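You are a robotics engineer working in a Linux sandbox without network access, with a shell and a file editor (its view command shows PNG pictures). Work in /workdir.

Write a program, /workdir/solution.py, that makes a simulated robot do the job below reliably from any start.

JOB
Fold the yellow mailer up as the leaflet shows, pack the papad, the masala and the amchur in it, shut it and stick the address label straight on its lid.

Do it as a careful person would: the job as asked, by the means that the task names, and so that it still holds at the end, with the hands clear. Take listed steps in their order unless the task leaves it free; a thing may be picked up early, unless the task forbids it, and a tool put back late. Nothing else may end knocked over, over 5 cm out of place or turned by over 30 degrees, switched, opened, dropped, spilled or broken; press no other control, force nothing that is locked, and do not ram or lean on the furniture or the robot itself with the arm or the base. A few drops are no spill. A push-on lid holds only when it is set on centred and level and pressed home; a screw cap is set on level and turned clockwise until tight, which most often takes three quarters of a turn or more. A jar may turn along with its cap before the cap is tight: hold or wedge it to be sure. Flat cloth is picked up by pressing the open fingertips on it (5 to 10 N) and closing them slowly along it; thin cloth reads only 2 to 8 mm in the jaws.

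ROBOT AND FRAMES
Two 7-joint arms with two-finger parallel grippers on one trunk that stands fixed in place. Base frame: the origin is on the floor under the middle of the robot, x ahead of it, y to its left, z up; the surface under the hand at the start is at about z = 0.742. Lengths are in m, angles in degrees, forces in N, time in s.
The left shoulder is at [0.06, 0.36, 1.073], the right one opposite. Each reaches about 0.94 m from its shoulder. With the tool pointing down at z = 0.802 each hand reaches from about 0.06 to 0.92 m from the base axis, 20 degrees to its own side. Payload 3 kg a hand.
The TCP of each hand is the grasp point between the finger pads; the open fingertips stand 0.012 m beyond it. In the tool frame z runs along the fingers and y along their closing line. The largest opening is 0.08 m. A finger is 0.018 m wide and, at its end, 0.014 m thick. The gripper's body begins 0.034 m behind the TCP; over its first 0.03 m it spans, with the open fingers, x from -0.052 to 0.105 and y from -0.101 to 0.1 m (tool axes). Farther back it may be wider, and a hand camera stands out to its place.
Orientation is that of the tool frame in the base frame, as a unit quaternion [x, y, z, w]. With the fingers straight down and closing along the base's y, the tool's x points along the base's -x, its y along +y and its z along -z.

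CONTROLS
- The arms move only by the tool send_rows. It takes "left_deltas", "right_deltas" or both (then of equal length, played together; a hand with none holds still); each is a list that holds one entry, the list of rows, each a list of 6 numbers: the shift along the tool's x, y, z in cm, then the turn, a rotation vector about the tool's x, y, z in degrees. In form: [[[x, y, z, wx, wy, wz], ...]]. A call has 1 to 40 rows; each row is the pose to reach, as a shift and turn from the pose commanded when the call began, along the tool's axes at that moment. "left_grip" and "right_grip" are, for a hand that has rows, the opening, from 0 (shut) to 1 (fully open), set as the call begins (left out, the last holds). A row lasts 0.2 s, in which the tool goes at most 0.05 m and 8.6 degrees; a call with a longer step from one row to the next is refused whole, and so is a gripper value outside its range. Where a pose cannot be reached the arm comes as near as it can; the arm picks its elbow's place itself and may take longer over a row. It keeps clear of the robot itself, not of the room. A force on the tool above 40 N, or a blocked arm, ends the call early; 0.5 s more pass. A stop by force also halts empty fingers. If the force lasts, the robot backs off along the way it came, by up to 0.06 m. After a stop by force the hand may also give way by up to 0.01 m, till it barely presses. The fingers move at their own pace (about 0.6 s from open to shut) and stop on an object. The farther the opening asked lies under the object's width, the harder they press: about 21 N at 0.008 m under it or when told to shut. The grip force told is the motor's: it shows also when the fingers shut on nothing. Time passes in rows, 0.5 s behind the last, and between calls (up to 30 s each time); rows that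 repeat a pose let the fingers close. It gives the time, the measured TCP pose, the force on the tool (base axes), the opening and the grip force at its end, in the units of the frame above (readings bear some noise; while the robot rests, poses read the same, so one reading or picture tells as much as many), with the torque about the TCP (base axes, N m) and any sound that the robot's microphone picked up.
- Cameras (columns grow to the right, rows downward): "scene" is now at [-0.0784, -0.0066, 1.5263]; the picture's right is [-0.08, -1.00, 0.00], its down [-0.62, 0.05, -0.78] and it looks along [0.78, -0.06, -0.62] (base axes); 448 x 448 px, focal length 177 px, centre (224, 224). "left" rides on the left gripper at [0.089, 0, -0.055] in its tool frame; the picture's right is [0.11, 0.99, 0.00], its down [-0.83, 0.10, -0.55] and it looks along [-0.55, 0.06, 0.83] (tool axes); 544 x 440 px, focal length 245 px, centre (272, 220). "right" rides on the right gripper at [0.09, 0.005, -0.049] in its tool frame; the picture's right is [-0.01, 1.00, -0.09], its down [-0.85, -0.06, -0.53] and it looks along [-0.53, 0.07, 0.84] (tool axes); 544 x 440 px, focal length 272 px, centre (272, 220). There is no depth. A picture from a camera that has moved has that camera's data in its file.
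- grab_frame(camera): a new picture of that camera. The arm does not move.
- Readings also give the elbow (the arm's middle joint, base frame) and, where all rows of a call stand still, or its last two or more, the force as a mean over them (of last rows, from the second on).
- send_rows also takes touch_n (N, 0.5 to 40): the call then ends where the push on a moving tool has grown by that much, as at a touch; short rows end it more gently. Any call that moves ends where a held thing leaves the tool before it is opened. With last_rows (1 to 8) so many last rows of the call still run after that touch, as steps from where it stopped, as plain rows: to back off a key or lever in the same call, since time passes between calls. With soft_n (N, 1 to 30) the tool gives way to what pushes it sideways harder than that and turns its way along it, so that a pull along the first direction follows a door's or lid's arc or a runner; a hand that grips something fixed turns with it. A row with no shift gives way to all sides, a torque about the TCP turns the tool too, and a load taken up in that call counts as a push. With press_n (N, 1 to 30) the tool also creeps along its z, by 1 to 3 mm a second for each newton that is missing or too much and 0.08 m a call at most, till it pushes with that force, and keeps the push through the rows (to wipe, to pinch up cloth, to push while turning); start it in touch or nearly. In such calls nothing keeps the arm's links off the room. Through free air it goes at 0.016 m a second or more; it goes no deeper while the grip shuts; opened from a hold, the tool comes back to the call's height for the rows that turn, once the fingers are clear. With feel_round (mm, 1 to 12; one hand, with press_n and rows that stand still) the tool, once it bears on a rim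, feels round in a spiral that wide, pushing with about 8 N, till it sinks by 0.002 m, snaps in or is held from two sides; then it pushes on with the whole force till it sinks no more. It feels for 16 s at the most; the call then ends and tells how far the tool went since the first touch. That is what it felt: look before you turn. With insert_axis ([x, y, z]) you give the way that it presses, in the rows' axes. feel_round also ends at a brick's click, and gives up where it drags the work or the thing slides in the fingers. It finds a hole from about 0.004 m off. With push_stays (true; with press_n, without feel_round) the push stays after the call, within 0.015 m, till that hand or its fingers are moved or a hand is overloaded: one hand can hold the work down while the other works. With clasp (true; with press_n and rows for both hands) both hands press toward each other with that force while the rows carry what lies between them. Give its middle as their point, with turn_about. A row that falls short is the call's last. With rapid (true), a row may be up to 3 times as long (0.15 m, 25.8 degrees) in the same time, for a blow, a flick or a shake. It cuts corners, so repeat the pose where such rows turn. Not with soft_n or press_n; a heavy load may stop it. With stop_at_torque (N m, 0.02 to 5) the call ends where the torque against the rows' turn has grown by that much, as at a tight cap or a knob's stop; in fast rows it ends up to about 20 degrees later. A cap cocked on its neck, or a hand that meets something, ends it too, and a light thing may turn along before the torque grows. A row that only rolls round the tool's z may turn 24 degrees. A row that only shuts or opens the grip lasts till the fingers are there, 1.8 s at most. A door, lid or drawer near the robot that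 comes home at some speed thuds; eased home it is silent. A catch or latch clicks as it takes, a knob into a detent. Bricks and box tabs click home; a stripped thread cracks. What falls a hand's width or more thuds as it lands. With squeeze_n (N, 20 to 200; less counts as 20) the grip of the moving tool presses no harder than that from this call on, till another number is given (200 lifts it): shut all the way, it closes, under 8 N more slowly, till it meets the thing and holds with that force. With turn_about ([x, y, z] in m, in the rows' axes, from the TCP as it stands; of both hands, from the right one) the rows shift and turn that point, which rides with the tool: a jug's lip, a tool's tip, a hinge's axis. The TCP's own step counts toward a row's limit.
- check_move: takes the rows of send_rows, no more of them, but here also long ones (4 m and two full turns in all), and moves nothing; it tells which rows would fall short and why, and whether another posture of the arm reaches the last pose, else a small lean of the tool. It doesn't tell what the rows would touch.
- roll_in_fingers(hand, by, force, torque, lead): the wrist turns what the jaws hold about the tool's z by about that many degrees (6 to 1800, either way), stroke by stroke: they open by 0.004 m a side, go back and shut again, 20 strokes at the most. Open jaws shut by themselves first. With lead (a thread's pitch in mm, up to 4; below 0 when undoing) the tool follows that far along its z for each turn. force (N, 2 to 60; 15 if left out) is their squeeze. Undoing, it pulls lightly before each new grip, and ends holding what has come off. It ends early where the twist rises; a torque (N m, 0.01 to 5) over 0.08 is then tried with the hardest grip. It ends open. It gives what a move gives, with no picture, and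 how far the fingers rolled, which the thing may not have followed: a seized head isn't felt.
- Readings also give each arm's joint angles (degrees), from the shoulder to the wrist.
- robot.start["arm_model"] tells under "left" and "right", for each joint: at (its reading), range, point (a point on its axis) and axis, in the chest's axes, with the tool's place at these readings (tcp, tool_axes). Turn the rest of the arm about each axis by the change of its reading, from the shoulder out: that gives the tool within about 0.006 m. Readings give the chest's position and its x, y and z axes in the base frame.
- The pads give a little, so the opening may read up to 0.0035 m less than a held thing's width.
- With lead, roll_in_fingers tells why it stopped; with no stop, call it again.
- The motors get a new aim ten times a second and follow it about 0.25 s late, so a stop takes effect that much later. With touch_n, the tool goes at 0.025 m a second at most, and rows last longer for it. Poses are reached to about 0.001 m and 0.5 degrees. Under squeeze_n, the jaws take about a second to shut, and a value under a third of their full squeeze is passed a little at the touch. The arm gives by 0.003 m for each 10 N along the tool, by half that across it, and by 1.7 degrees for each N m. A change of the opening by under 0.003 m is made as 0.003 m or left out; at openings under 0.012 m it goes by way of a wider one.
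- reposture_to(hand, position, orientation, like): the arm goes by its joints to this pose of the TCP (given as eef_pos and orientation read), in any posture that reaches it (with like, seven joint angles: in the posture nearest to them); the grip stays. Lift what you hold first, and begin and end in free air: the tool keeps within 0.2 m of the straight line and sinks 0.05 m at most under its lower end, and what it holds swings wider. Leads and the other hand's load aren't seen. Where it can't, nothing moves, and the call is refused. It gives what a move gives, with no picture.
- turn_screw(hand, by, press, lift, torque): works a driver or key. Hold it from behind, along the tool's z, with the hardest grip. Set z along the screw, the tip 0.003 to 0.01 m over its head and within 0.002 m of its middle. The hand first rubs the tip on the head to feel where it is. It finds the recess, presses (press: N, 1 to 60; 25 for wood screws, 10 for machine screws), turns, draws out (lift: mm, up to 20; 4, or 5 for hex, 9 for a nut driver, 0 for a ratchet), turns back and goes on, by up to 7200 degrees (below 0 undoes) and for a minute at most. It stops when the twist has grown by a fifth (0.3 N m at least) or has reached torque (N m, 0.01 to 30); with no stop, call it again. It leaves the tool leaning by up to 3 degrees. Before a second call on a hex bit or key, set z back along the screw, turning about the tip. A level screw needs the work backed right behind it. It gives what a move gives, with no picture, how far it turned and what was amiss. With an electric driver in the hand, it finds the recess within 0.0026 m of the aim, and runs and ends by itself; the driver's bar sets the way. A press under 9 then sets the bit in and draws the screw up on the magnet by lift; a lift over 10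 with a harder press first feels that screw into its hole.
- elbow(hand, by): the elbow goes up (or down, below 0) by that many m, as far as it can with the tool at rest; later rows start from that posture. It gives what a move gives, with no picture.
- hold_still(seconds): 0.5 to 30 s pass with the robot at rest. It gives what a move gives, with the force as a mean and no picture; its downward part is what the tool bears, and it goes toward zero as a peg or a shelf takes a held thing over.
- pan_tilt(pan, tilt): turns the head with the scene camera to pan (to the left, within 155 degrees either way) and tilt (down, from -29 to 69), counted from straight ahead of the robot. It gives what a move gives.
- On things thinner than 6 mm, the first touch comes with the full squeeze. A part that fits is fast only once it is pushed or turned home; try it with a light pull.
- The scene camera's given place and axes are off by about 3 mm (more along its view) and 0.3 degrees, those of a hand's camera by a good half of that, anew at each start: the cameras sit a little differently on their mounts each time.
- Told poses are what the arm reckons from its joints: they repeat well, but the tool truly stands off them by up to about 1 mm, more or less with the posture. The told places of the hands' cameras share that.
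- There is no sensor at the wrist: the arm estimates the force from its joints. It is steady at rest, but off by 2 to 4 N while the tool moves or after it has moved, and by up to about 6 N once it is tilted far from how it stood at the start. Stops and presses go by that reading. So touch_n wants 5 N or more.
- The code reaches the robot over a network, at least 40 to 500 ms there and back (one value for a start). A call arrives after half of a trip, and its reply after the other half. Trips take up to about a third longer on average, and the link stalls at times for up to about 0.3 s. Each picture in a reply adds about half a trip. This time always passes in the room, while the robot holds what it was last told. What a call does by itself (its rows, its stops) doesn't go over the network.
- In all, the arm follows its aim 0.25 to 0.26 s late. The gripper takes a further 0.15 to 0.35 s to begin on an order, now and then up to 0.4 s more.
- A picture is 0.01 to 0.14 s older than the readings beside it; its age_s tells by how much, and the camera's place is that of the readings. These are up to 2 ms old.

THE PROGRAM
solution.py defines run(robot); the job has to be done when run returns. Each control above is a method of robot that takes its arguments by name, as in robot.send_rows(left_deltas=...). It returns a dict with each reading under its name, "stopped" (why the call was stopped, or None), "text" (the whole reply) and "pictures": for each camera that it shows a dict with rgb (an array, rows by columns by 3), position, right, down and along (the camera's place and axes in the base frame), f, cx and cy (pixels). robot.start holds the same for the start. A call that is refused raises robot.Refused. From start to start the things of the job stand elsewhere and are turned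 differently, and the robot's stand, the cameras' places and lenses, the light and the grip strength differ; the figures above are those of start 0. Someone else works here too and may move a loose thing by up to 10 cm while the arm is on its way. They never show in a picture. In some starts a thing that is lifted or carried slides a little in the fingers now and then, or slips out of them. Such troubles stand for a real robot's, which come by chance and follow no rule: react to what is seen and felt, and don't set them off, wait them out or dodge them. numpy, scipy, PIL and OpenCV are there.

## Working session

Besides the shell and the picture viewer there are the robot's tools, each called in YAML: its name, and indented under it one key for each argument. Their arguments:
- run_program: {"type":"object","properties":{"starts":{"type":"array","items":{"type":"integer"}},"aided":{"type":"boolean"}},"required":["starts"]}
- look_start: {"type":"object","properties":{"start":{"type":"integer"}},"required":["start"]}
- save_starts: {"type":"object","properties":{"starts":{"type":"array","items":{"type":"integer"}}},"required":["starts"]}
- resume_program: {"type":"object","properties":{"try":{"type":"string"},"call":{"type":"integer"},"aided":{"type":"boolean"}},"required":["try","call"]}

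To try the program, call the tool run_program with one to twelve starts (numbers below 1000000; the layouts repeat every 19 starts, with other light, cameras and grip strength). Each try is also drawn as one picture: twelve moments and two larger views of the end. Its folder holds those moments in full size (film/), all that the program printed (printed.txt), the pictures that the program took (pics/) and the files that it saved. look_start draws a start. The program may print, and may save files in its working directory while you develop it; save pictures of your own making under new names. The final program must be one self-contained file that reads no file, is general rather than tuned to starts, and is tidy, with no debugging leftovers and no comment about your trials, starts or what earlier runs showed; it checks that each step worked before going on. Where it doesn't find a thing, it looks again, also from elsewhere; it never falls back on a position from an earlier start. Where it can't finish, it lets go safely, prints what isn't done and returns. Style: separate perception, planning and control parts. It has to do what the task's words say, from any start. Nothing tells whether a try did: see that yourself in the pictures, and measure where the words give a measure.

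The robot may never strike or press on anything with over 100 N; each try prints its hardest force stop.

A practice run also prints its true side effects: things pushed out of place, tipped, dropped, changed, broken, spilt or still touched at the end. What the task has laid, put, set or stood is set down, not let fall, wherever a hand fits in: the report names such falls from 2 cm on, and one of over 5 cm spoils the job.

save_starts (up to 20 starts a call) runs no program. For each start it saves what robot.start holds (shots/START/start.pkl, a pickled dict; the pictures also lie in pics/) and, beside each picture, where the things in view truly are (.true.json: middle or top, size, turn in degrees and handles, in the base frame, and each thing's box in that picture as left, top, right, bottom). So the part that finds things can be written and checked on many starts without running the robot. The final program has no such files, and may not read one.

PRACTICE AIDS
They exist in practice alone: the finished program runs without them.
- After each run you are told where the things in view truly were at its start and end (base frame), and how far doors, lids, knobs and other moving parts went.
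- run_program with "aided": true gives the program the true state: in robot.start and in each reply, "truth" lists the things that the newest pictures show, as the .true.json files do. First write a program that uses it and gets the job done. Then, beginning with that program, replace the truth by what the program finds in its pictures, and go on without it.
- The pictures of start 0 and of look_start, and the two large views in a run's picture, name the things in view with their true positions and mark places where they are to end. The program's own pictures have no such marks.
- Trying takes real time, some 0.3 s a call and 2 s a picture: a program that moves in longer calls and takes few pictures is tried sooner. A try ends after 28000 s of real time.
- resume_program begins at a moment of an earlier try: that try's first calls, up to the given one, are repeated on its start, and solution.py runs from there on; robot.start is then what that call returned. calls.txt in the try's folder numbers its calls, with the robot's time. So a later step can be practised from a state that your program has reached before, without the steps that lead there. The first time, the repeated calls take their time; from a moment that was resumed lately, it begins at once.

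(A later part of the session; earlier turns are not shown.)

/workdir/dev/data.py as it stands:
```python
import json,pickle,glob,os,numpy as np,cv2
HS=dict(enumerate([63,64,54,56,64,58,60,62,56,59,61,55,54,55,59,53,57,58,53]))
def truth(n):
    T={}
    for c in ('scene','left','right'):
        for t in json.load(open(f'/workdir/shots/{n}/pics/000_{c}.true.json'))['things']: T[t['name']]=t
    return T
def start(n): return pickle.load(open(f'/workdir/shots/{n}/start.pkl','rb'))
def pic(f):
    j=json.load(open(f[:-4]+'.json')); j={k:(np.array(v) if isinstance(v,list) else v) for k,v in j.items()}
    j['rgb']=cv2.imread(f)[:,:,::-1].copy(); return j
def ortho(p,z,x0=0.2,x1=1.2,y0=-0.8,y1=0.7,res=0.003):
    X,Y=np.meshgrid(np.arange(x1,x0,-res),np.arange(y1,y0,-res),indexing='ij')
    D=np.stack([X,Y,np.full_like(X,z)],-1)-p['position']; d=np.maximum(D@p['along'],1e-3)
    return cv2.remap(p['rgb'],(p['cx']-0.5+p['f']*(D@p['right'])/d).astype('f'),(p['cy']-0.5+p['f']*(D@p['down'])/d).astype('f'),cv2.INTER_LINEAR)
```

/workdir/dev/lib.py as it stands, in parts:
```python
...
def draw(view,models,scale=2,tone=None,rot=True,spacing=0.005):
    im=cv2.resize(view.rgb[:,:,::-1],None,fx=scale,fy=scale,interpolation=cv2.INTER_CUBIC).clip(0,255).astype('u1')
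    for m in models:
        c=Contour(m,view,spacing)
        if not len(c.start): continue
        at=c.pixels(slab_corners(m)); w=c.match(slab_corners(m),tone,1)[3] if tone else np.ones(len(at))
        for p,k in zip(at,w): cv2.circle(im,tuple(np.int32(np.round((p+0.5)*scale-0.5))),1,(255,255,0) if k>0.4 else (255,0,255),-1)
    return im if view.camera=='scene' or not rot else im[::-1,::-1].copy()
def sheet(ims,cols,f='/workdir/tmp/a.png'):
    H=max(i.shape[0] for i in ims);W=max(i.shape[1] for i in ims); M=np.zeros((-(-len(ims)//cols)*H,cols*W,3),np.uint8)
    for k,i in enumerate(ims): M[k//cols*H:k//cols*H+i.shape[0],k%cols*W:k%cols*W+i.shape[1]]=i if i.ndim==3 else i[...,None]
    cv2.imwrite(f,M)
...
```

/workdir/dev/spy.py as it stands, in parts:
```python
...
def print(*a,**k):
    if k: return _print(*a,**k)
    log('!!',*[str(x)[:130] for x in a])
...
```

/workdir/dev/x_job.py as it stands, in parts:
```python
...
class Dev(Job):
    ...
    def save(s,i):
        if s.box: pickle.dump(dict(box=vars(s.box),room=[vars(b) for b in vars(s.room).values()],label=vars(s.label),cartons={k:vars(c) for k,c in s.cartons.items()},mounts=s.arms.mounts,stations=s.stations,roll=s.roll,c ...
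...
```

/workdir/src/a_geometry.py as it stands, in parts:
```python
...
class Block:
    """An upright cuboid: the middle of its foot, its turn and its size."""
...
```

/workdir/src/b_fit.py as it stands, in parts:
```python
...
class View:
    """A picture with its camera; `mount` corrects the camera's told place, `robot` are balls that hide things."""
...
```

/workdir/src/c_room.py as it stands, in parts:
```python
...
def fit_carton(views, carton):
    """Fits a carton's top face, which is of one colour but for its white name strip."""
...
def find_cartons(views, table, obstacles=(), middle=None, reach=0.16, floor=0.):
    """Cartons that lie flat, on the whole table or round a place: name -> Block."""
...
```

```bash
cd /workdir && wc -l src/*.py && grep -n "def \|^class " src/f_job.py && sed -n 1,215p src/f_job.py
```

```text
   270 src/a_geometry.py
   295 src/b_fit.py
   191 src/c_room.py
   249 src/d_1folds.py
   253 src/d_2layout.py
   163 src/d_3pack.py
   166 src/e_arms.py
   661 src/f_job.py
    15 src/g_run.py
  2263 total
11:class Job:
14:    def __init__(self, robot):
25:    def station(self):
29:    def tall(self):
35:    def nudge(self, hand, u=0., v=0., z=0., **options):
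38:    def jaws(self, hand, opening, **options):
41:    def press(self, hand, pose, opening=JAWS, force=18, over=0.08):
45:    def bear(self, hand, force, play=0.004):
57:    def hold_floor(self, u, over=0.08):
62:    def hold_wall(self, hand, u, **stance):
69:    def leave_wall(self, hand):
72:    def feel_edge(self, hand, pose_at):
82:    def feel_table(self, hand, pose, opening=None):
93:    def survey(self):
133:    def track(self, **expected):
142:    def watch(self, ahead=0., **expected):
155:    def watch_pose(self, hand):
158:    def unwind(self, hand):
162:    def ready(self, left=ELBOW_OUT, right=ELBOW_OUT):
170:    def folded(self, slack=10, **hinges):
176:    def rolled(self, hand):
184:    def packed(self, name):
191:    def shut(self):
198:    def labelled(self):
204:    def find_carton(self, name, hand):
218:    def others(self, name):
221:    def free_carton(self, name, hand):
235:    def take(self, name, hand):
256:    def let_go(self, hand, opening):
260:    def set_down(self, place):
267:    def put_back(self):
272:    def note_slip(self):
278:    def park(self, name, hand, place):
283:    def make_room(self):
289:    def slide(self, ways_at):
305:    def drag(self):
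321:    def pry(self, hand, pose_at, radius, bite, top):
331:    def fold_front(self):
352:    def fold_back(self):
377:    def swing_ear(self, hand, wall):
387:    def fold_ear(self, hand, wall):
406:    def roll_side(self, hand):
437:    def push(self, hand, pose, opening=None, **options):
445:    def lock(self, hand, u):
470:    def pack(self, name):
490:    def fold_wing(self, hand):
508:    def fold_flap(self):
523:    def tuck(self):
540:    def turn_box(self):
547:    def take_label(self):
574:    def lay_label(self):
593:    def press_label(self):
605:    def withdraw(self):
621:    def attempt(self, title, step, worked=None):
639:    def steps(self):


TRIES = 3
FORCE_LIMIT = 40                        # at which the robot stops a move, N
STIFFNESS = 3000                        # of an arm along its tool, N/m
ELBOW_OUT = 0.14                        # an elbow that stands outward keeps the wrist off the other arm
USUAL_BLANK = Mailer(0, 0, 0.742, 0, 0.178, 0.107, 0.058)
BLANK_SPREADS = dict(x=0.03, y=0.03, yaw=8, length=0.015, width=0.006, height=0.005)


class Job:
    """The steps of the job. Each begins by looking where things are, and ends by checking what it did."""

    def __init__(self, robot):
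        self.robot, self.arms = robot, Arms(robot)
        self.go = self.arms.go
        self.box = self.room = self.label = None
        self.stations = None        # where the mailer is in the two stages of the work: x, y, yaw
        self.carried = None         # the carton that was last taken and not let go
        self.roll = None            # which way round the hand holds the label
        self.troubled = False       # whether something went wrong in the last step
        self.cartons, self.views, self.surveys = {}, [], itertools.count()

    @property
    def station(self):
        return self.stations[int(stands(self.box))]

    @property
    def tall(self):
        """The parts of the mailer that a hand near the table has to keep clear of."""
        return [self.box, standing_lid(self.box)] if stands(self.box) else []

    # ---- Small moves

    def nudge(self, hand, u=0., v=0., z=0., **options):
        self.go(hand, nudged(self.box, self.arms.aim[hand], u, v, z), **options)

    def jaws(self, hand, opening, **options):
        self.go(hand, self.arms.aim[hand], opening, hold=1, **options)

    def press(self, hand, pose, opening=JAWS, force=18, over=0.08):
        self.go(hand, [raised(pose, over), raised(pose, 0.004)], opening)
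        self.go(hand, raised(pose, -force / STIFFNESS), step=0.0015)

    def bear(self, hand, force, play=0.004):
        """Goes down till the hand presses with about this force, but not if it sinks by more than `play`."""
        lowest = self.arms.pose(hand)[2] - play
        for _ in range(7):
            missing = force - self.arms.force(hand)[2]
            if missing < 0.2 * force:
                return
            if self.arms.pose(hand)[2] < lowest:
                break
            self.nudge(hand, z=-max(0.0025, missing / STIFFNESS), step=0.002)
        raise Failed('found nothing to hold down')

    def hold_floor(self, u, over=0.08):
        self.press('left', floor_hold(self.box, 'left', u), force=20, over=over)
        self.nudge('left', v=-0.003)
        self.bear('left', 26)

    def hold_wall(self, hand, u, **stance):
        pose = wall_hold(self.box, hand, u, **stance)
        self.go(hand, [raised(pose, 0.03), raised(pose, 0.005)], JAWS)
        self.bear(hand, 6 + max(self.arms.force(hand)[2], 0), 0.01)      # the reading may be off in free air
        self.nudge(hand, v=0.0025, step=0.002)
        self.bear(hand, 20)

    def leave_wall(self, hand):
        self.go(hand, [raised(self.arms.aim[hand], 0.03), standby_pose(self.box, hand)])

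    def feel_edge(self, hand, pose_at):
        """Moves a finger along pose_at(distance) till a panel's edge holds it back. Returns that distance."""
        way, done = unit(pose_at(0.01)[:3] - pose_at(0)[:3]), -0.007
        for distance in (0.0025, 0.005, 0.0075):
            self.go(hand, [pose_at(part) for part in np.arange(distance, done + 1e-4, -0.0025)[::-1]])
            done, reached = distance, (self.arms.pose(hand) - pose_at(0))[:3] @ way
            if distance - reached > 0.0015:
                return reached - 0.0003
        raise Failed('felt no edge')

    def feel_table(self, hand, pose, opening=None):
        """Sets the fingertips on the table. Returns how much higher than reckoned it is; beyond its edge, hardly any."""
        self.go(hand, [raised(pose, z) for z in (0.04, 0.004, 0.001, -0.0015, -0.0038)], opening)
        z = self.arms.pose(hand)[2] - pose[2] + 0.0002
        if z < -0.0029:
            z = 0
            self.go(hand, raised(pose, z))
        return z

    # ---- Looking

    def survey(self):
        """Finds and measures the blank, corrects the cameras by it, and finds everything else on the table."""
        arms, aside = self.arms, 0.04 * next(self.surveys)
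        box, fit = find_blank(arms.look('scene'), USUAL_BLANK, BLANK_SPREADS)
        middle = box.to_base((0, 0.05, 0)) if fit > 0.5 else np.array([0.6, 0, box.z])
        above = {hand: np.array([min(middle[0] - 0.03, 0.6) - aside, middle[1] - s * (0.25 + aside), box.z + 0.36, 0, 15, 0])
                 for hand, s in SIGN.items()}
        arms.move(above, JAWS)
        self.robot.pan_tilt(pan=math.degrees(math.atan2(middle[1], middle[0])), tilt=50)
        wide = [arms.look(camera) for camera in CAMERAS]
        box, fit = max((find_blank(view, USUAL_BLANK, BLANK_SPREADS) for view in wide), key=lambda found: found[1])
        if fit < 0.6:
            raise Failed('the flat mailer is not to be seen')
        box, _ = fit_edges(box, dict(BLANK_SPREADS, z=0.01), wide[:2], blank_edge)
        views, feeler = list(wide), min(HANDS, key=lambda hand: abs(np.linalg.norm(box.origin[:2] - shoulder(hand)) - 0.55))
        self.go('right', shifted(above['right'], (0, -0.1, 0)))
        for hand, s in SIGN.items():
            for pose in measuring_poses(box, hand):
                self.go(hand, pose)
                views.append(arms.look(hand))
            if hand == feeler:
                touch = tip_pose(box.origin + CARD * UP, bearing(hand, box.origin))
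                self.go(hand, [raised(touch, 0.04), raised(touch, 0.012)], 0)
                if not self.go(hand, raised(touch, -0.015), step=0.0012, touch_n=7):
                    raise Failed('felt no table')
                box = box.but(z=tip_of(arms.pose(hand))[2] - CARD + 0.0003)
                self.go(hand, raised(touch, 0.2))
            self.go(hand, shifted(above[hand], (0, -0.1 * s, -0.1)), JAWS)
        self.box, found = fit_edges(box, BLANK_SPREADS, views, blank_edge, mounts=CAMERAS)
        if quality(found) < 0.7:
            for mount in arms.mounts.values():
                mount[:] = 0
            raise Failed('the pictures of the mailer do not agree')
        table = find_table(wide[:2], self.box)
        self.label, fit = find_label(wide[:2], table)
        self.room = Room(table, find_leaflet(wide, table), feeder_under(self.label))
        self.cartons = find_cartons(wide[:2], table, (self.room.leaflet, self.room.feeder))
        if fit < 0.5 or len(self.cartons) < len(CARTONS):
            raise Failed('the label or a carton is not to be seen')

    def track(self, **expected):
        """Looks where the mailer is now; `expected` are hinge angles that should have changed."""
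        self.views = [self.arms.look(camera) for camera in CAMERAS]
        box, fit = follow_mailer(self.box.but(**expected), self.views, expected)
        if fit < 0.42:
            raise Failed('the mailer is not where it was')
        self.box = box
        return box

    def watch(self, ahead=0., **expected):
        """Takes both hands high above the mailer's sides, and looks at it from there, or else from higher up.

        Unless they go `ahead`, their cameras see the standing front wall edge-on.
        """
        poses = {hand: nudged(self.box, self.watch_pose(hand), v=ahead) for hand in HANDS}
        self.arms.move(poses, JAWS)
        with contextlib.suppress(Failed):
            return self.track(**expected)
        self.arms.move({hand: raised(pose, 0.1) for hand, pose in poses.items()})
        self.box = search_place(self.box.but(**expected), [self.arms.look(hand) for hand in HANDS], 0.28, 60)
        return self.track(**expected)

    def watch_pose(self, hand):
        return watch_pose(self.box.but(yaw=self.station[2]), hand)

    def unwind(self, hand):
        """Takes an arm, by its joints, from any posture in free air to where it watches."""
        self.arms.reposture(hand, self.watch_pose(hand), self.arms.usual_joints(hand, self.watch_pose(hand), 0))

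    def ready(self, left=ELBOW_OUT, right=ELBOW_OUT):
        """Sets the elbows, and brings both hands down from where they watch."""
        poses = {hand: standby_pose(self.box, hand) for hand in HANDS}
        for hand, out in zip(HANDS, (left, right)):
            self.arms.settle(hand, poses[hand], out)
        self.arms.move(poses, JAWS)
        return self.track()

    def folded(self, slack=10, **hinges):
        """Whether hinges are seen to rest near these angles. After trouble, they have to be seen clearly."""
        box = self.watch(0.06 * ('front' in hinges), **hinges)
        return all(box.get(name) > angle - slack and panel_quality(box, self.views, name) > 0.6 * self.troubled
                   for name, angle in hinges.items())

    def rolled(self, hand):
        """Whether a side wall has clicked home and is seen to stay up."""
        if self.arms.clicked:
            parts = 'outer', 'rim', 'inner', 'front_ear', 'back_ear'
            self.box = self.box.but(front=89, back=88, **{f'{hand}_{part}': 90 for part in parts})
        self.box = find_side(self.watch(), self.views, hand)
        return self.box.get(hand + '_outer') > 80

    def packed(self, name):
        """Whether a carton is seen in the box, or else was let go in it and is not seen beside it."""
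        box = self.watch()
        finds = [find_cartons([view], self.room.table, (), box.origin, 0.12, CARD) for view in self.views[:2]]
        seen = [found[name] for found in finds if name in found] or [self.cartons[name]]
        return any(box.gap(carton.origin) < -0.02 for carton in seen)

    def shut(self):
        """Whether the lid is seen to stay down."""
        box = self.watch(lid=90)
        down = lid_is_shut(box, self.views)
        self.box = box.but(lid=90, flap=90) if down else find_open_lid(box.but(flap=76), self.views)
        return down

    def labelled(self):
        """Whether the label has been pressed all over and is seen straight on the lid."""
        box = self.watch()
        label, fit = fit_label(self.views[:2], label_place(box))
        return not self.troubled and fit > 0.4 and abs(wrap(label.yaw - box.yaw)) < 6

    def find_carton(self, name, hand):
        """Looks for a carton from above where it last was, then from higher up and all over the table."""
        last, room = self.cartons[name].origin, self.room
        spots = [room.table.to_base((SIGN[hand] * 0.3, v, 0)) for v in (0.1, -0.15)]
        for point, twist, height in [(last, 0, 0.14), (last, -30, 0.25)] + [(spot, 0, 0.36) for spot in [last] + spots]:
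            self.go(hand, raised_clear(carton_watch_pose(point, hand, twist, height), room, self.tall), JAWS)
            found = find_cartons([self.arms.look(hand)], room.table, (room.leaflet, room.feeder), point, 1.15 * height)
            if name in found:
                self.cartons.update(found)
                return found[name]
        raise Failed(f'the {name} is not to be seen')
```

```bash
cd /workdir && sed -n 215,288p src/f_job.py && sed -n 470,489p src/f_job.py && sed -n 600,661p src/f_job.py && cat src/g_run.py
```

```text
    # ---- Making room

    def others(self, name):
        return [carton for key, carton in self.cartons.items() if key != name]

    def free_carton(self, name, hand):
        """Finds a carton, and slides it away from whatever leaves no room to grip it."""
        carton = self.find_carton(name, hand)
        plan = plan_clearing(carton, hand, self.room, self.others(name), self.tall)
        if plan is None:
            return carton
        pose, shift = plan
        self.go(hand, [raised(pose, 0.1), raised(pose, 0.004)], 0.008)
        self.bear(hand, 10, 0.01)
        self.go(hand, shifted(self.arms.aim[hand], shift), step=0.01)
        self.nudge(hand, z=0.06)
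        self.cartons[name] = carton.but(x=carton.x + shift[0], y=carton.y + shift[1])
        return self.find_carton(name, hand)

    def take(self, name, hand):
        """Grips a carton across its width, and returns the hand's pose."""
        self.put_back()
        carton, views = self.free_carton(name, hand), []
        for height in (0.09, 0.03):
            self.go(hand, raised(grip_pose(carton, hand), height))
            views.append(self.arms.look(hand))
        carton, fit = fit_carton(views, carton)
        if fit < 0.5 or fit_carton(views[-1:], carton)[1] < 0.35:
            raise Failed(f'the {name} is no longer there')
        pose = grip_pose(carton, hand)
        self.go(hand, raised(pose, 0.018), grip_opening(carton, self.others(name)), hold=1)
        if self.go(hand, pose, touch_n=12):
            raise Failed(f'met something beside the {name}')
        self.jaws(hand, 0, squeeze_n=20)
        if abs(self.arms.opening(hand) - carton.width) > 0.007:
            raise Failed(f'missed the {name}')
        self.arms.carrier, self.carried = hand, name
        self.cartons[name] = carton.but(width=self.arms.opening(hand) + 0.001)
        return pose

    def let_go(self, hand, opening):
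        self.arms.carrier = self.carried = None
        self.jaws(hand, opening, squeeze_n=200)

    def set_down(self, place):
        hand, name = self.arms.carrier, self.carried
        self.go(hand, [raised(grip_pose(place, hand), z) for z in (0.035, 0.008, 0.001)])
        self.let_go(hand, place.width + 0.02)
        self.cartons[name] = self.cartons[name].but(x=place.x, y=place.y, yaw=place.yaw)
        self.nudge(hand, z=0.13)

    def put_back(self):
        """If a carton is still in the hand after a failure, sets it down where it was taken."""
        if self.arms.carrier and self.carried:
            self.set_down(self.cartons[self.carried])

    def note_slip(self):
        """A carton that has slipped out of the fingers is to be looked for under them."""
        if self.carried and not self.arms.carrier:
            self.cartons[self.carried] = placed(self.cartons[self.carried], self.arms.pose(self.arms.moved[0])[[0, 1, 3]])
            self.carried = None

    def park(self, name, hand, place):
        self.go(OTHER[hand], aside_pose(self.box, OTHER[hand]))
        self.go(hand, raised(self.take(name, hand), 0.035))
        self.set_down(place)

    def make_room(self):
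        """Chooses where the mailer is to be folded, and puts aside the cartons that lie in the way."""
        _, self.stations, moves = plan_layout(self.box, self.room, self.cartons)
        for move in moves:
            self.attempt(f'put the {move[0]} aside', partial(self.park, *move))

    def pack(self, name):
        hand, index = packing_hand(self.box, self.cartons[name]), list(CARTONS).index(name)
        s, box = SIGN[hand], self.ready()
        self.go(OTHER[hand], nudged(box, standby_pose(box, OTHER[hand]), u=-s * 0.06))
        self.go(hand, [raised(pose, 0.08) for pose in way_round(box, self.room, hand, grip_pose(self.cartons[name], hand))[:0:-1]])
        way = way_round(box, self.room, hand, self.take(name, hand))
        self.go(hand, way + [packing_pose(box, GRIP_BACK, s * 0.18, box.height + 0.035, -0.05)])
        box = self.track()
        places = plan_packing(box, [self.cartons[key].width for key in CARTONS], index)
        u = places[0][0]
        self.go(hand, [packing_pose(box, GRIP_BACK, *place)
                       for place in ((u, box.height + 0.035, -0.02), (u, box.height + 0.012), places[0])])
        if places[1:]:
            self.go(hand, [packing_pose(box, GRIP_BACK, *place) for place in places[1:]], step=0.008)
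        self.let_go(hand, self.cartons[name].width + 0.005)
        u = places[-1][0]
        self.cartons[name] = self.cartons[name].but(**dict(zip('xy', box.to_base((u, 0, 0)))))
        self.go(hand, [packing_pose(box, GRIP_BACK, *place) for place in ((u, box.height + 0.02), (u, box.height + 0.05, -0.02))])
        self.go(hand, standby_pose(box, hand), JAWS)

            self.go('left', dab_pose(box, v, -0.003), step=0.002)
        self.go('left', [dab_pose(box, 0, 0.05), at(box, (-0.2, 0, 0.14), -140)])

    # ---- The whole job

    def withdraw(self):
        """Lifts the hands off the work, first the one that moved last while the other still holds it down."""
        level = (self.box or USUAL_BLANK).z + 0.27
        for hands, most in ((self.arms.moved, 0.07), (HANDS, 0.12)):
            poses = {hand: self.arms.aim[hand] for hand in hands}
            with contextlib.suppress(Failed):
                self.arms.move({hand: raised(pose, np.clip(level - pose[2], 0, most)) for hand, pose in poses.items()}, step=0.015)
        if self.stations is None:
            return
        for hand in sorted(HANDS, key=lambda hand: SIGN[hand] * (self.watch_pose(hand) - self.arms.aim[hand])[1]):
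            try:
                self.go(hand, self.watch_pose(hand), JAWS)
            except Failed:
                with contextlib.suppress(Failed):
                    self.unwind(hand)

    def attempt(self, title, step, worked=None):
        """Does a step till `worked` says that it has. Steps without such a check fail by themselves."""
        for _ in range(TRIES):
            try:
                self.troubled = False
                step()
                if worked is None:
                    return
            except Failed as error:
                self.troubled = True
                print(f'While trying to {title}: {error}')
                self.note_slip()
                self.withdraw()
            with contextlib.suppress(Failed):
                if worked is not None and worked():
                    return
        raise GaveUp(title)

    def steps(self):
        """The steps in the leaflet's order: what each does, the action, and its check."""
        yield 'find the things', self.survey
        yield 'make room', self.make_room
        yield 'slide the mailer into reach', self.drag
        yield 'fold up the front wall', self.fold_front, partial(self.folded, front=82)
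        yield 'fold up the back wall', self.fold_back, partial(self.folded, back=82, lid=4)
        yield 'slide the mailer to where its sides are free', self.drag
        for hand, wall in itertools.product(HANDS[::-1], ('back', 'front')):
            yield (f'fold in the {hand} {wall} ear', partial(self.fold_ear, hand, wall),
                   partial(self.folded, 14, **{f'{hand}_{wall}_ear': 81}))
        for hand in HANDS:
            yield f'roll the {hand} wall over', partial(self.roll_side, hand), partial(self.rolled, hand)
        for name in CARTONS:
            yield f'pack the {name}', partial(self.pack, name), partial(self.packed, name)
        for hand in HANDS[::-1]:
            yield f'fold in the {hand} wing', partial(self.fold_wing, hand), partial(self.folded, **{hand + '_wing': 91})
        yield 'fold the flap', self.fold_flap, partial(self.folded, 16, flap=76, lid=9)
        yield 'shut the lid', self.tuck, self.shut
        yield 'turn the box for labelling', self.turn_box
        yield 'take the label', self.take_label, lambda: self.arms.carrier
        yield 'lay the label on the lid', self.lay_label
        yield 'press the label on straight', self.press_label, self.labelled


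def run(robot):
    job = Job(robot)
    steps = list(job.steps())
    try:
        while steps:
            job.attempt(*steps[0])
            del steps[0]
        print('The mailer is folded, packed, shut and labelled.')
    except GaveUp:
        with contextlib.suppress(Failed):
            job.put_back()
        job.withdraw()
        print('Not done:', '; '.join(title for title, *_ in steps))
```

```bash
cd /workdir && grep -n "def " src/c_room.py && sed -n '/^def carton/,/^def label_edge/p;' src/c_room.py | head -120; grep -n "CARTONS" src/*.py; ls runs/097_start131/pics | grep png | tail -40 | tr '\n' ' '
```

```text
18:def mosaic(views, points, feature):
26:def patch_mean(values, seen, cell, yaw, middle, size):
36:def best_place(grid, yaws, score):
42:def whiteness(rgb):
46:def warmth(rgb):
50:def find_table(views, blank):
52:    def step(frame, points, inward):
72:def find_leaflet(views, table):
78:    def score(yaw):
86:def label_edge(view, colours):
90:def fit_label(views, label, reaches=(4, 3, 2, 1.3, 1)):
95:def find_held_label(view, ahead):
101:def find_label(views, table):
109:    def score(yaw):
120:def feeder_under(label):
124:def hue_of(rgb):
130:def carton_colour(view, carton):
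135:def fit_carton(views, carton):
137:    def edge(view, colours):
152:def find_cartons(views, table, obstacles=(), middle=None, reach=0.16, floor=0.):
def carton_colour(view, carton):
    spots = [(u * carton.length, v * carton.width, carton.height) for u in (-.33, -.28, .28, .33) for v in (-.36, .36)]
    return np.median(view.colours(carton.to_base(spots)), 0)


def fit_carton(views, carton):
    """Fits a carton's top face, which is of one colour but for its white name strip."""
    def edge(view, colours):
        paint = carton_colour(view, carton)
        white = whiteness(view.colours(carton.to_base(np.linspace((-.02, -.005, 0), (.02, .005, 0)) + UP * carton.height)))
        unlike = np.linalg.norm(colours - paint, axis=-1) / np.linalg.norm(paint)
        inside = np.maximum(np.exp(-unlike / 0.6), 1.5 * whiteness(colours) / white.max() - 0.3)
        sharp = np.linalg.norm(falls(colours), axis=-1) / (0.08 * np.linalg.norm(paint))
        before = np.pad(inside, ((0, 0), (2, 0)), 'edge')[:, :-6]
        after = np.pad(inside, ((0, 0), (0, 2)), 'edge')[:, 6:]
        return sharp * np.clip((np.minimum(before, 0.9) - after) / 0.1, 0, 1)

    spreads = dict(x=0.008, y=0.008, yaw=8, length=0.008, width=0.003)
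    carton, found = fit_edges(carton, spreads, views, edge, (5, 3, 2, 1.3, 1), 0.002)
    return carton, quality(found)


def find_cartons(views, table, obstacles=(), middle=None, reach=0.16, floor=0.):
    """Cartons that lie flat, on the whole table or round a place: name -> Block."""
    cell = 0.002
    if middle is None:
        grid = plane_grid(table.corners().min(0)[:2], table.corners().max(0)[:2], cell)
    else:
        grid = plane_grid(middle[:2] - reach, middle[:2] + reach, cell)
    points = lift(grid, table.z + floor + CARTON_HEIGHT)
    white, seen = mosaic(views, points, whiteness)
    yaws, ridges = range(0, 180, 10), []
    for yaw in yaws:
        strip, *sides = (patch_mean(white, seen, cell, yaw, (0, v), (0.07, 0.011)) for v in (0, -0.014, 0.014))
        ridges.append(np.min([(strip[0] - mean) * share for mean, share in sides], 0) * strip[1])
    ridge = np.max(ridges, 0) * (table.gap(grid) < 0)
    for obstacle in obstacles:
        ridge *= obstacle.gap(grid) > 0.015
    matches = []
    for _ in range(10):
        at = np.unravel_index(ridge.argmax(), ridge.shape)
        if ridge[at] < 20:
            break
        strength = min(ridge[at] / 50, 1)
        guess = Block(*grid[at], table.z + floor, yaws[np.argmax(np.array(ridges)[:, at[0], at[1]])], 0.06,
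                      CARTON_WIDTH, CARTON_HEIGHT)
        ridge *= guess.gap(grid) > 0.018
        showing = [view for view in views if view.shows(guess.corners(CARTON_HEIGHT)).sum() > 2]
        if not showing:
            continue
        hue, saturation = hue_of(np.mean([carton_colour(view, guess) for view in showing], 0))
        for name, (usual_hue, length) in CARTONS.items():
            miss = abs(wrap(hue - usual_hue)) / (40 if name == 'masala' else 20)
            if miss < 1 and saturation > 0.3:
                carton, fit = fit_carton(showing, guess.but(length=length))
                score = fit * strength - 0.3 * miss ** 2 - 0.2 * ((carton.length - length) / 0.015) ** 2
                matches.append((score, name, carton))
    cartons = {}
    for score, name, carton in sorted(matches, key=lambda match: -match[0]):
        if score > 0.25 and name not in cartons and all(other.gap(carton.origin) > 0 for other in cartons.values()):
            cartons[name] = carton
    return cartons
src/c_room.py:3:CARTONS = {'papad': (27, 0.085), 'masala': (120, 0.075), 'amchur': (7, 0.059)}      # hue, usual length
src/c_room.py:181:        for name, (usual_hue, length) in CARTONS.items():
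src/f_job.py:130:        if fit < 0.5 or len(self.cartons) < len(CARTONS):
src/f_job.py:471:        hand, index = packing_hand(self.box, self.cartons[name]), list(CARTONS).index(name)
src/f_job.py:478:        places = plan_packing(box, [self.cartons[key].width for key in CARTONS], index)
src/f_job.py:652:        for name in CARTONS:
387_scene.png 390_left.png 391_right.png 392_scene.png 396_left.png 398_left.png 400_left.png 405_left.png 406_right.png 407_scene.png 414_left.png 415_right.png 416_scene.png 418_left.png 419_right.png 420_scene.png 424_right.png 426_right.png 428_right.png 434_left.png 435_right.png 436_scene.png 438_left.png 439_right.png 440_scene.png 444_right.png 446_right.png 448_right.png 454_left.png 455_right.png 456_scene.png 460_left.png 461_right.png 462_scene.png 466_right.png 468_right.png 470_right.png 476_left.png 477_right.png 478_scene.png 
```

```bash
cd /workdir && rm -f tmp/a.png && python3 - <<'EOF'
from PIL import Image
im=Image.new('RGB',(544*3,440))
for i,n in enumerate((424,426,428)):
    im.paste(Image.open(f'/workdir/runs/097_start131/pics/{n}_right.png').convert('RGB'),(544*i,0))
im.save('/workdir/tmp/a.png')
EOF
cat dev/lib.py | head -60; sed -n 1,150p src/b_fit.py
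```

```text
import sys,glob,time; sys.path.insert(0,'/workdir/dev')
from data import *
for f in sorted(glob.glob('/workdir/src/[a-d]_*.py')): exec(compile(open(f).read(),f,'exec'))
def true_mailer(n):
    m=truth(n)['yellow mailer']; return Mailer(*m['centre'][:2],m['foot_top_z'][0],m['yaw'],*m['size'][:2],HS[n]/1000)
def diff(a,b): return ' '.join(f'{k[0]}{(getattr(a,k)-getattr(b,k))*1000:+.1f}' for k in ('x','y','z','length','width','height'))+f' yaw{wrap(a.yaw-b.yaw):+.1f}'
def draw(view,models,scale=2,tone=None,rot=True,spacing=0.005):
    im=cv2.resize(view.rgb[:,:,::-1],None,fx=scale,fy=scale,interpolation=cv2.INTER_CUBIC).clip(0,255).astype('u1')
    for m in models:
        c=Contour(m,view,spacing)
        if not len(c.start): continue
        at=c.pixels(slab_corners(m)); w=c.match(slab_corners(m),tone,1)[3] if tone else np.ones(len(at))
        for p,k in zip(at,w): cv2.circle(im,tuple(np.int32(np.round((p+0.5)*scale-0.5))),1,(255,255,0) if k>0.4 else (255,0,255),-1)
    return im if view.camera=='scene' or not rot else im[::-1,::-1].copy()
def sheet(ims,cols,f='/workdir/tmp/a.png'):
    H=max(i.shape[0] for i in ims);W=max(i.shape[1] for i in ims); M=np.zeros((-(-len(ims)//cols)*H,cols*W,3),np.uint8)
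    for k,i in enumerate(ims): M[k//cols*H:k//cols*H+i.shape[0],k%cols*W:k%cols*W+i.shape[1]]=i if i.ndim==3 else i[...,None]
    cv2.imwrite(f,M)
def load(d,mounts=None):
    """views of a run, each with .raw (last reading) and .T (truth so far)"""
    mounts={c:np.zeros(6) for c in ('left','right','scene')} if mounts is None else mounts
    fs=sorted([f for f in glob.glob(d+'/pics/*.png') if '/000_' not in f],key=lambda f:int(os.path.basename(f).split('_')[0])); out=[]; T={}
    for l in open(d+'/raw.jsonl'):
        r=json.loads(l); fresh={t['name'].replace('yellow mailer ',''):t for t in r.get('truth',[])}; T={**T,**fresh}
        if 'left_eef_pos' in r: last=r
        if r['call']=='grab_frame' and fs:
            f=fs.pop(0); c=f[:-4].split('_')[-1]
            poses={h:pose_of(np.array(last[h+'_eef_pos']),Rotation.from_quat(last[h+'_orientation']).as_matrix(),0) for h in HANDS}
            v=View(c,pic(f),mounts[c],np.vstack([hand_balls(poses[h],last[h+'_gripper_width']) for h in HANDS])); v.raw=last; v.T=T; v.fresh=fresh; v.where=r['where']; v.n=r['n']; v.poses=poses; out.append(v)
    return out
def survey_dir(n): return glob.glob(f'/workdir/runs/06[123]_start{n}')[0]
def tblock(t): return Block(*t['centre'][:2],t['foot_top_z'][0],t['yaw'],*t['size'])
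def surveyed(n):
    m,k=pickle.load(open('/workdir/tmp/cal.pkl','rb'))[n]; return Mailer(**m),load(survey_dir(n),k)


# ======================================================================================
# Perception
# ======================================================================================

MOUNT_SPREAD = np.array([0.002, 0.002, 0.003, 0.2, 0.2, 0.2])   # how far a camera may sit off its told place


class View:
    """A picture with its camera; `mount` corrects the camera's told place, `robot` are balls that hide things."""

    def __init__(self, camera, picture, mount=None, robot=None):
        self.camera = camera
        self.rgb = cv2.GaussianBlur(np.asarray(picture['rgb'], np.float32), (0, 0), 0.6)
        self.focal = picture['f']
        self.centre = np.array([picture['cx'], picture['cy']]) - 0.5
        self.told = np.array(picture['position']), np.array([picture[key] for key in ('right', 'down', 'along')])
        self.mount = np.zeros(6) if mount is None else mount
        self.robot = np.zeros((0, 4)) if robot is None else robot

    @property
    def eye(self):
        return self.told[0] + self.mount[:3] @ self.told[1]

    def within(self, origin, axes):
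        """The same view for points that are given in another frame."""
        view = copy.copy(self)
        view.told = (self.told[0] - origin) @ axes, self.told[1] @ axes
        view.robot = np.c_[(self.robot[:, :3] - origin) @ axes, self.robot[:, 3]]
        return view

    def pixels(self, points, nudge=0):
        mount = self.mount + nudge
        seen = ((points - self.told[0]) @ self.told[1].T - mount[:3]) @ turn(mount[3:])
        return self.centre + self.focal * seen[..., :2] / np.maximum(seen[..., 2:], 1e-3)

    def shows(self, points):
        """Which points lie in the picture and not behind the robot."""
        at = self.pixels(points)
        clear = np.all((at > 3) & (at < np.array(self.rgb.shape[1::-1]) - 4), -1)
        rays, far = unit(points - self.eye), np.linalg.norm(points - self.eye, axis=-1)
        for ball in self.robot:
            middle = ball[:3] - self.eye
            if np.linalg.norm(middle) > ball[3] + 0.02:
                along = rays @ middle
                clear &= (along < 0) | (along > far) | (middle @ middle - along ** 2 > ball[3] ** 2)
        return clear

    def sample(self, at):
        if not at.size:
            return np.zeros(at.shape[:-1] + (3,))
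        rows = np.clip(at, -9, 9999).astype(np.float32).reshape(-1, at.shape[-2], 2)
        colours = cv2.remap(self.rgb, rows, None, cv2.INTER_LINEAR, borderMode=cv2.BORDER_REPLICATE)
        return colours.reshape(at.shape[:-1] + (3,))

    def colours(self, points):
        return self.sample(self.pixels(points))


def plane_grid(low, high, cell):
    axes = [np.arange(a, b, cell) for a, b in zip(low, high)]
    return np.stack(np.meshgrid(*axes, indexing='ij'), -1)


def slab_corners(model):
    """The corners of all slabs: first those of one face, then those of the other."""
    slabs = model.slabs().values()
    return np.vstack([outline + side * half for side in (1, -1) for outline, half in slabs])


def first_hit(slabs, eye, points):
    """For each slab and point, where the ray from the eye meets the slab (1 is at the point)."""
    rays, hits = points - eye, []
    for outline, half in slabs:
        sides = rays @ np.cross(outline - eye, np.roll(outline, -1, 0) - eye).T
        reach = (outline[0] - eye) @ half / (rays @ half + 1e-15)
        hits.append(np.where((np.all(sides > 0, -1) | np.all(sides < 0, -1)) & (reach > 0), reach, np.inf))
    return np.array(hits)


class Contour:
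    """Points along the edges that one view shows of a model: its silhouette, and other edges that are no creases."""

    def __init__(self, model, view, spacing, only=None):
        self.view = view
        names, slabs = np.array(list(model.slabs())), list(model.slabs().values())
        sizes = [len(outline) for outline, _ in slabs]
        middle = np.vstack([outline for outline, _ in slabs])
        follower = np.concatenate([np.roll(np.arange(n), -1) + at - n for n, at in zip(sizes, np.cumsum(sizes))])
        counts = (np.linalg.norm(middle[follower] - middle, axis=1) / spacing).astype(int)
        start = np.repeat(np.arange(len(middle)), counts)
        end, slab = follower[start], np.repeat(np.arange(len(slabs)), sizes)[start]
        share = np.concatenate([(np.arange(n) + 0.5) / max(n, 1) for n in counts])[:, None]
        half = np.array([half for _, half in slabs])[slab]
        along = unit(middle[end] - middle[start])
        points = middle[start] + share * (middle[end] - middle[start])
        to_eye = unit(view.eye - points)
        cut = (cdist(points, points) + (slab[:, None] == slab)).min(1) > 0.55 * spacing
        facing = np.sum(unit(half) * to_eye, 1)
        side = np.sign(facing)
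        points = points + side[:, None] * half
        beyond = 0.004 * unit(np.cross(along, to_eye)) * side[:, None]
        hits = first_hit(slabs, view.eye, np.array([points + share * beyond for share in (-0.5, 0.3, 1)]))
        hits[slab, :, np.arange(len(slab))] = np.inf
        inside, outside = hits[:, 0].min(0), hits[:, 1:].min((0, 1))
        keep = view.shows(points) & (np.abs(facing) > 0.12) & (inside > 1) & (np.isinf(outside) | cut & (outside > 1))
        if only is not None:
            keep &= np.isin(names[slab], only)
        other_face = len(middle) * (side < 0)
        self.start, self.end = (start + other_face)[keep], (end + other_face)[keep]
        self.share, self.facing, self.names = share[keep], side[keep, None], names[slab][keep]
        self.points, self.beyond = points[keep], beyond[keep]

    def pixels(self, corners, nudge=0, further=0):
        return self.view.pixels(corners[self.start] + (self.share + further) * (corners[self.end] - corners[self.start]),
                                nudge)

    def match(self, corners, tone, reach):
        """Looks across each edge point for a drop in tone. Returns pixels, normals, offsets and weights."""
        at = self.pixels(corners)
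        along = unit(self.pixels(corners, further=0.01) - at)
        normal = np.c_[-along[:, 1], along[:, 0]] * self.facing
        steps = np.arange(-2.5 * reach - 2, 2.5 * reach + 2.01, 0.5)
        line = at[:, None] + steps[:, None] * normal[:, None]
        colours = np.mean([self.view.sample(line + k * along[:, None]) for k in (-1.2, 0, 1.2)], 0)
        drop, steps = np.maximum(tone(self.view, colours), 0), steps[2:-2]
        peak = np.zeros_like(drop, bool)
        peak[:, 1:-1] = (drop[:, 1:-1] > drop[:, :-2]) & (drop[:, 1:-1] >= drop[:, 2:])
        before, after = np.roll(drop, 1, 1), np.roll(drop, -1, 1)
        place = steps + 0.25 * peak * (after - before) / (2 * drop - before - after + 1e-9)
        votes = peak * drop ** 3 / (1 + drop ** 3) * np.sqrt(drop / (drop.max(1, keepdims=True) + 1e-9))
        votes = votes * np.exp(-0.5 * (place / reach) ** 2)
        return at, normal, (votes * place).sum(1) / (votes.sum(1) + 1e-9), votes.max(1)


def fit_edges(model, spreads, views, tone, reaches=(8, 5, 3, 2, 1.3, 1, 1), spacing=0.005, only=None, mounts=()):
    """Moves the values named in `spreads` till the model's edges lie on those in the views.

    The mounts of the cameras named in `mounts` are corrected too, in place.
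    Returns the model and, for each slab, how well each of its visible edge points was found (0 to 1).
    """
    names, spread = list(spreads), np.array(list(spreads.values()))
    moved = np.zeros(len(names) + 6 * len(mounts))
    for reach in reaches:
        corners = slab_corners(model)
        varied = [slab_corners(model.but(**{name: model.get(name) + 0.01 * spreads[name]})) for name in names]
        normal_matrix, pull, found = np.eye(len(moved)), -moved, {}
        for view in views:
            contour = Contour(model, view, spacing, only)
```

View /workdir/tmp/a.png

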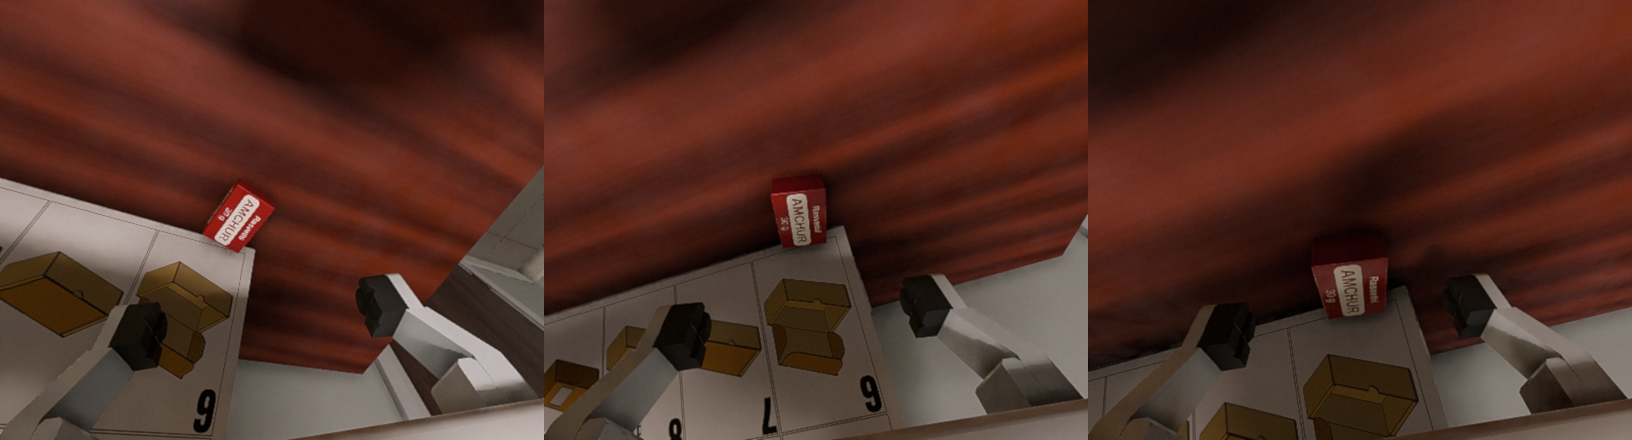

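```bash
cd /workdir && sed -n 150,185p src/b_fit.py && sed -n 40,48p src/c_room.py && sed -n 124,129p src/c_room.py && grep -n "def grip_pose" -A10 src/d_3pack.py src/d_2layout.py | cut -d- -f3- && grep -n "def pic" -A5 dev/data.py && cat > tmp/c131.py <<'EOF'
exec(open('/workdir/dev/lib.py').read())
d='/workdir/runs/097_start131/pics/'
ims=[]
for ns in ((424,426,428),(444,446,448),(466,468,470)):
    V=[View('right',pic(d+f'{n}_right.png')) for n in ns]
    table=Block(0.6,0,0.747,0,3,3,0.)
    c=find_cartons(V[:1],table,(),np.array([.751,-.116,0]),0.16)['amchur']
    c2,fit=fit_carton(V[1:],c); c3,f3=fit_carton(V[2:],c2)
    print(c); print(c2,round(fit,2),round(f3,2))
    if not ims: ims=[draw(v,[k],3,rot=False)[400:1100,500:1100] for v,k in zip(V,(c,c2,c2))]
sheet(ims,3)
EOF
rm -f tmp/a.png; OMP_NUM_THREADS=1 python3 tmp/c131.py
```

```text
            contour = Contour(model, view, spacing, only)
            if not len(contour.start):
                continue
            at, normal, offset, weight = contour.match(corners, tone, reach)
            changed = [contour.pixels(other) for other in varied]
            for camera in mounts:
                changed += [contour.pixels(corners, nudge * (camera == view.camera))
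                            for nudge in np.diag(0.01 * MOUNT_SPREAD)]
            slope = np.sum((np.array(changed) - at) * normal, -1) / 0.01
            normal_matrix += slope * weight @ slope.T / (reach + 1) ** 2
            pull += slope * weight @ offset / (reach + 1) ** 2
            for name in set(contour.names):
                found.setdefault(name, []).extend(weight[contour.names == name])
        step = np.linalg.solve(normal_matrix, pull)
        moved += step
        model = model.but(**{name: model.get(name) + by for name, by in zip(names, step[:len(names)] * spread)})
        for camera, by in zip(mounts, step[len(names):].reshape(-1, 6)):
            next(view for view in views if view.camera == camera).mount[:] += by * MOUNT_SPREAD
    return model, found


def quality(found, least=40):
    weights = sum(found.values(), [])
    return sum(weights) / max(len(weights), least)


def falls(values):
    return values[:, :-4] - values[:, 4:]


def brightness(rgb):
    return rgb[..., 1] + 15


def yellowness(rgb):
    return np.maximum(rgb[..., :2].min(-1) - rgb[..., 2], 0) + 30


def whiteness(rgb):
    return rgb.min(-1)


def warmth(rgb):
    return (rgb[..., 0] - rgb[..., 2]) / (rgb[..., 0] + 30)

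def hue_of(rgb):
    """Hue and saturation."""
    hsv = cv2.cvtColor(np.float32(rgb).reshape(1, -1, 3), cv2.COLOR_RGB2HSV).reshape(np.shape(rgb))
    return hsv[..., 0], hsv[..., 1]


src/d_2layout.py:145:def grip_pose(carton, hand):
    """The jaws across a carton's width, the wrist near the middle of its roll."""
    easy = bearing(hand, carton.origin) + 20 * SIGN[hand]
    yaw = easy + wrap(carton.yaw - easy, 180)
    along = np.array([*cs(yaw), 0])
    return tip_pose(carton.origin - GRIP_BACK * along + UP * GRIP_HEIGHT, yaw, -GRIP_LEAN * along[:2])


def finger_room(carton, opening, others):
    """The room that the fingertips, open either side of a carton, leave to other things."""
    spots = [(u, side * (opening / 2 + FINGER), 0) for u in np.linspace(-0.018, 0.018, 7) for side in (-1, 1)]
9:def pic(f):
10-    j=json.load(open(f[:-4]+'.json')); j={k:(np.array(v) if isinstance(v,list) else v) for k,v in j.items()}
11-    j['rgb']=cv2.imread(f)[:,:,::-1].copy(); return j
12-def ortho(p,z,x0=0.2,x1=1.2,y0=-0.8,y1=0.7,res=0.003):
13-    X,Y=np.meshgrid(np.arange(x1,x0,-res),np.arange(y1,y0,-res),indexing='ij')
14-    D=np.stack([X,Y,np.full_like(X,z)],-1)-p['position']; d=np.maximum(D@p['along'],1e-3)
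Block(x=np.float64(0.750208845454474), y=np.float64(-0.1137488897124831), z=0.747, yaw=np.float64(149.92809462677707), length=np.float64(0.055698200521316715), width=np.float64(0.03801201645736935), height=0.0195)
Block(x=np.float64(0.7528050388848955), y=np.float64(-0.11398731366831767), z=0.747, yaw=np.float64(150.17450186307727), length=np.float64(0.055007155155153385), width=np.float64(0.03849896683041338), height=0.0195) 0.76 0.78
Block(x=np.float64(0.7502975131315964), y=np.float64(-0.11354761604508022), z=0.747, yaw=np.float64(149.87034721533897), length=np.float64(0.055551580651887825), width=np.float64(0.03800959843023207), height=0.0195)
Block(x=np.float64(0.7525698479564801), y=np.float64(-0.11387315924835732), z=0.747, yaw=np.float64(149.99975456440225), length=np.float64(0.05493884594038148), width=np.float64(0.0384105881771425), height=0.0195) 0.75 0.84
Block(x=np.float64(0.7503237781340508), y=np.float64(-0.11361900262060837), z=0.747, yaw=np.float64(149.84316433834576), length=np.float64(0.0555821791114044), width=np.float64(0.037876121879370825), height=0.0195)
Block(x=np.float64(0.7524713256413204), y=np.float64(-0.11371895200735038), z=0.747, yaw=np.float64(150.01693019456522), length=np.float64(0.05549902345691552), width=np.float64(0.03835666664075208), height=0.0195) 0.79 0.86
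```

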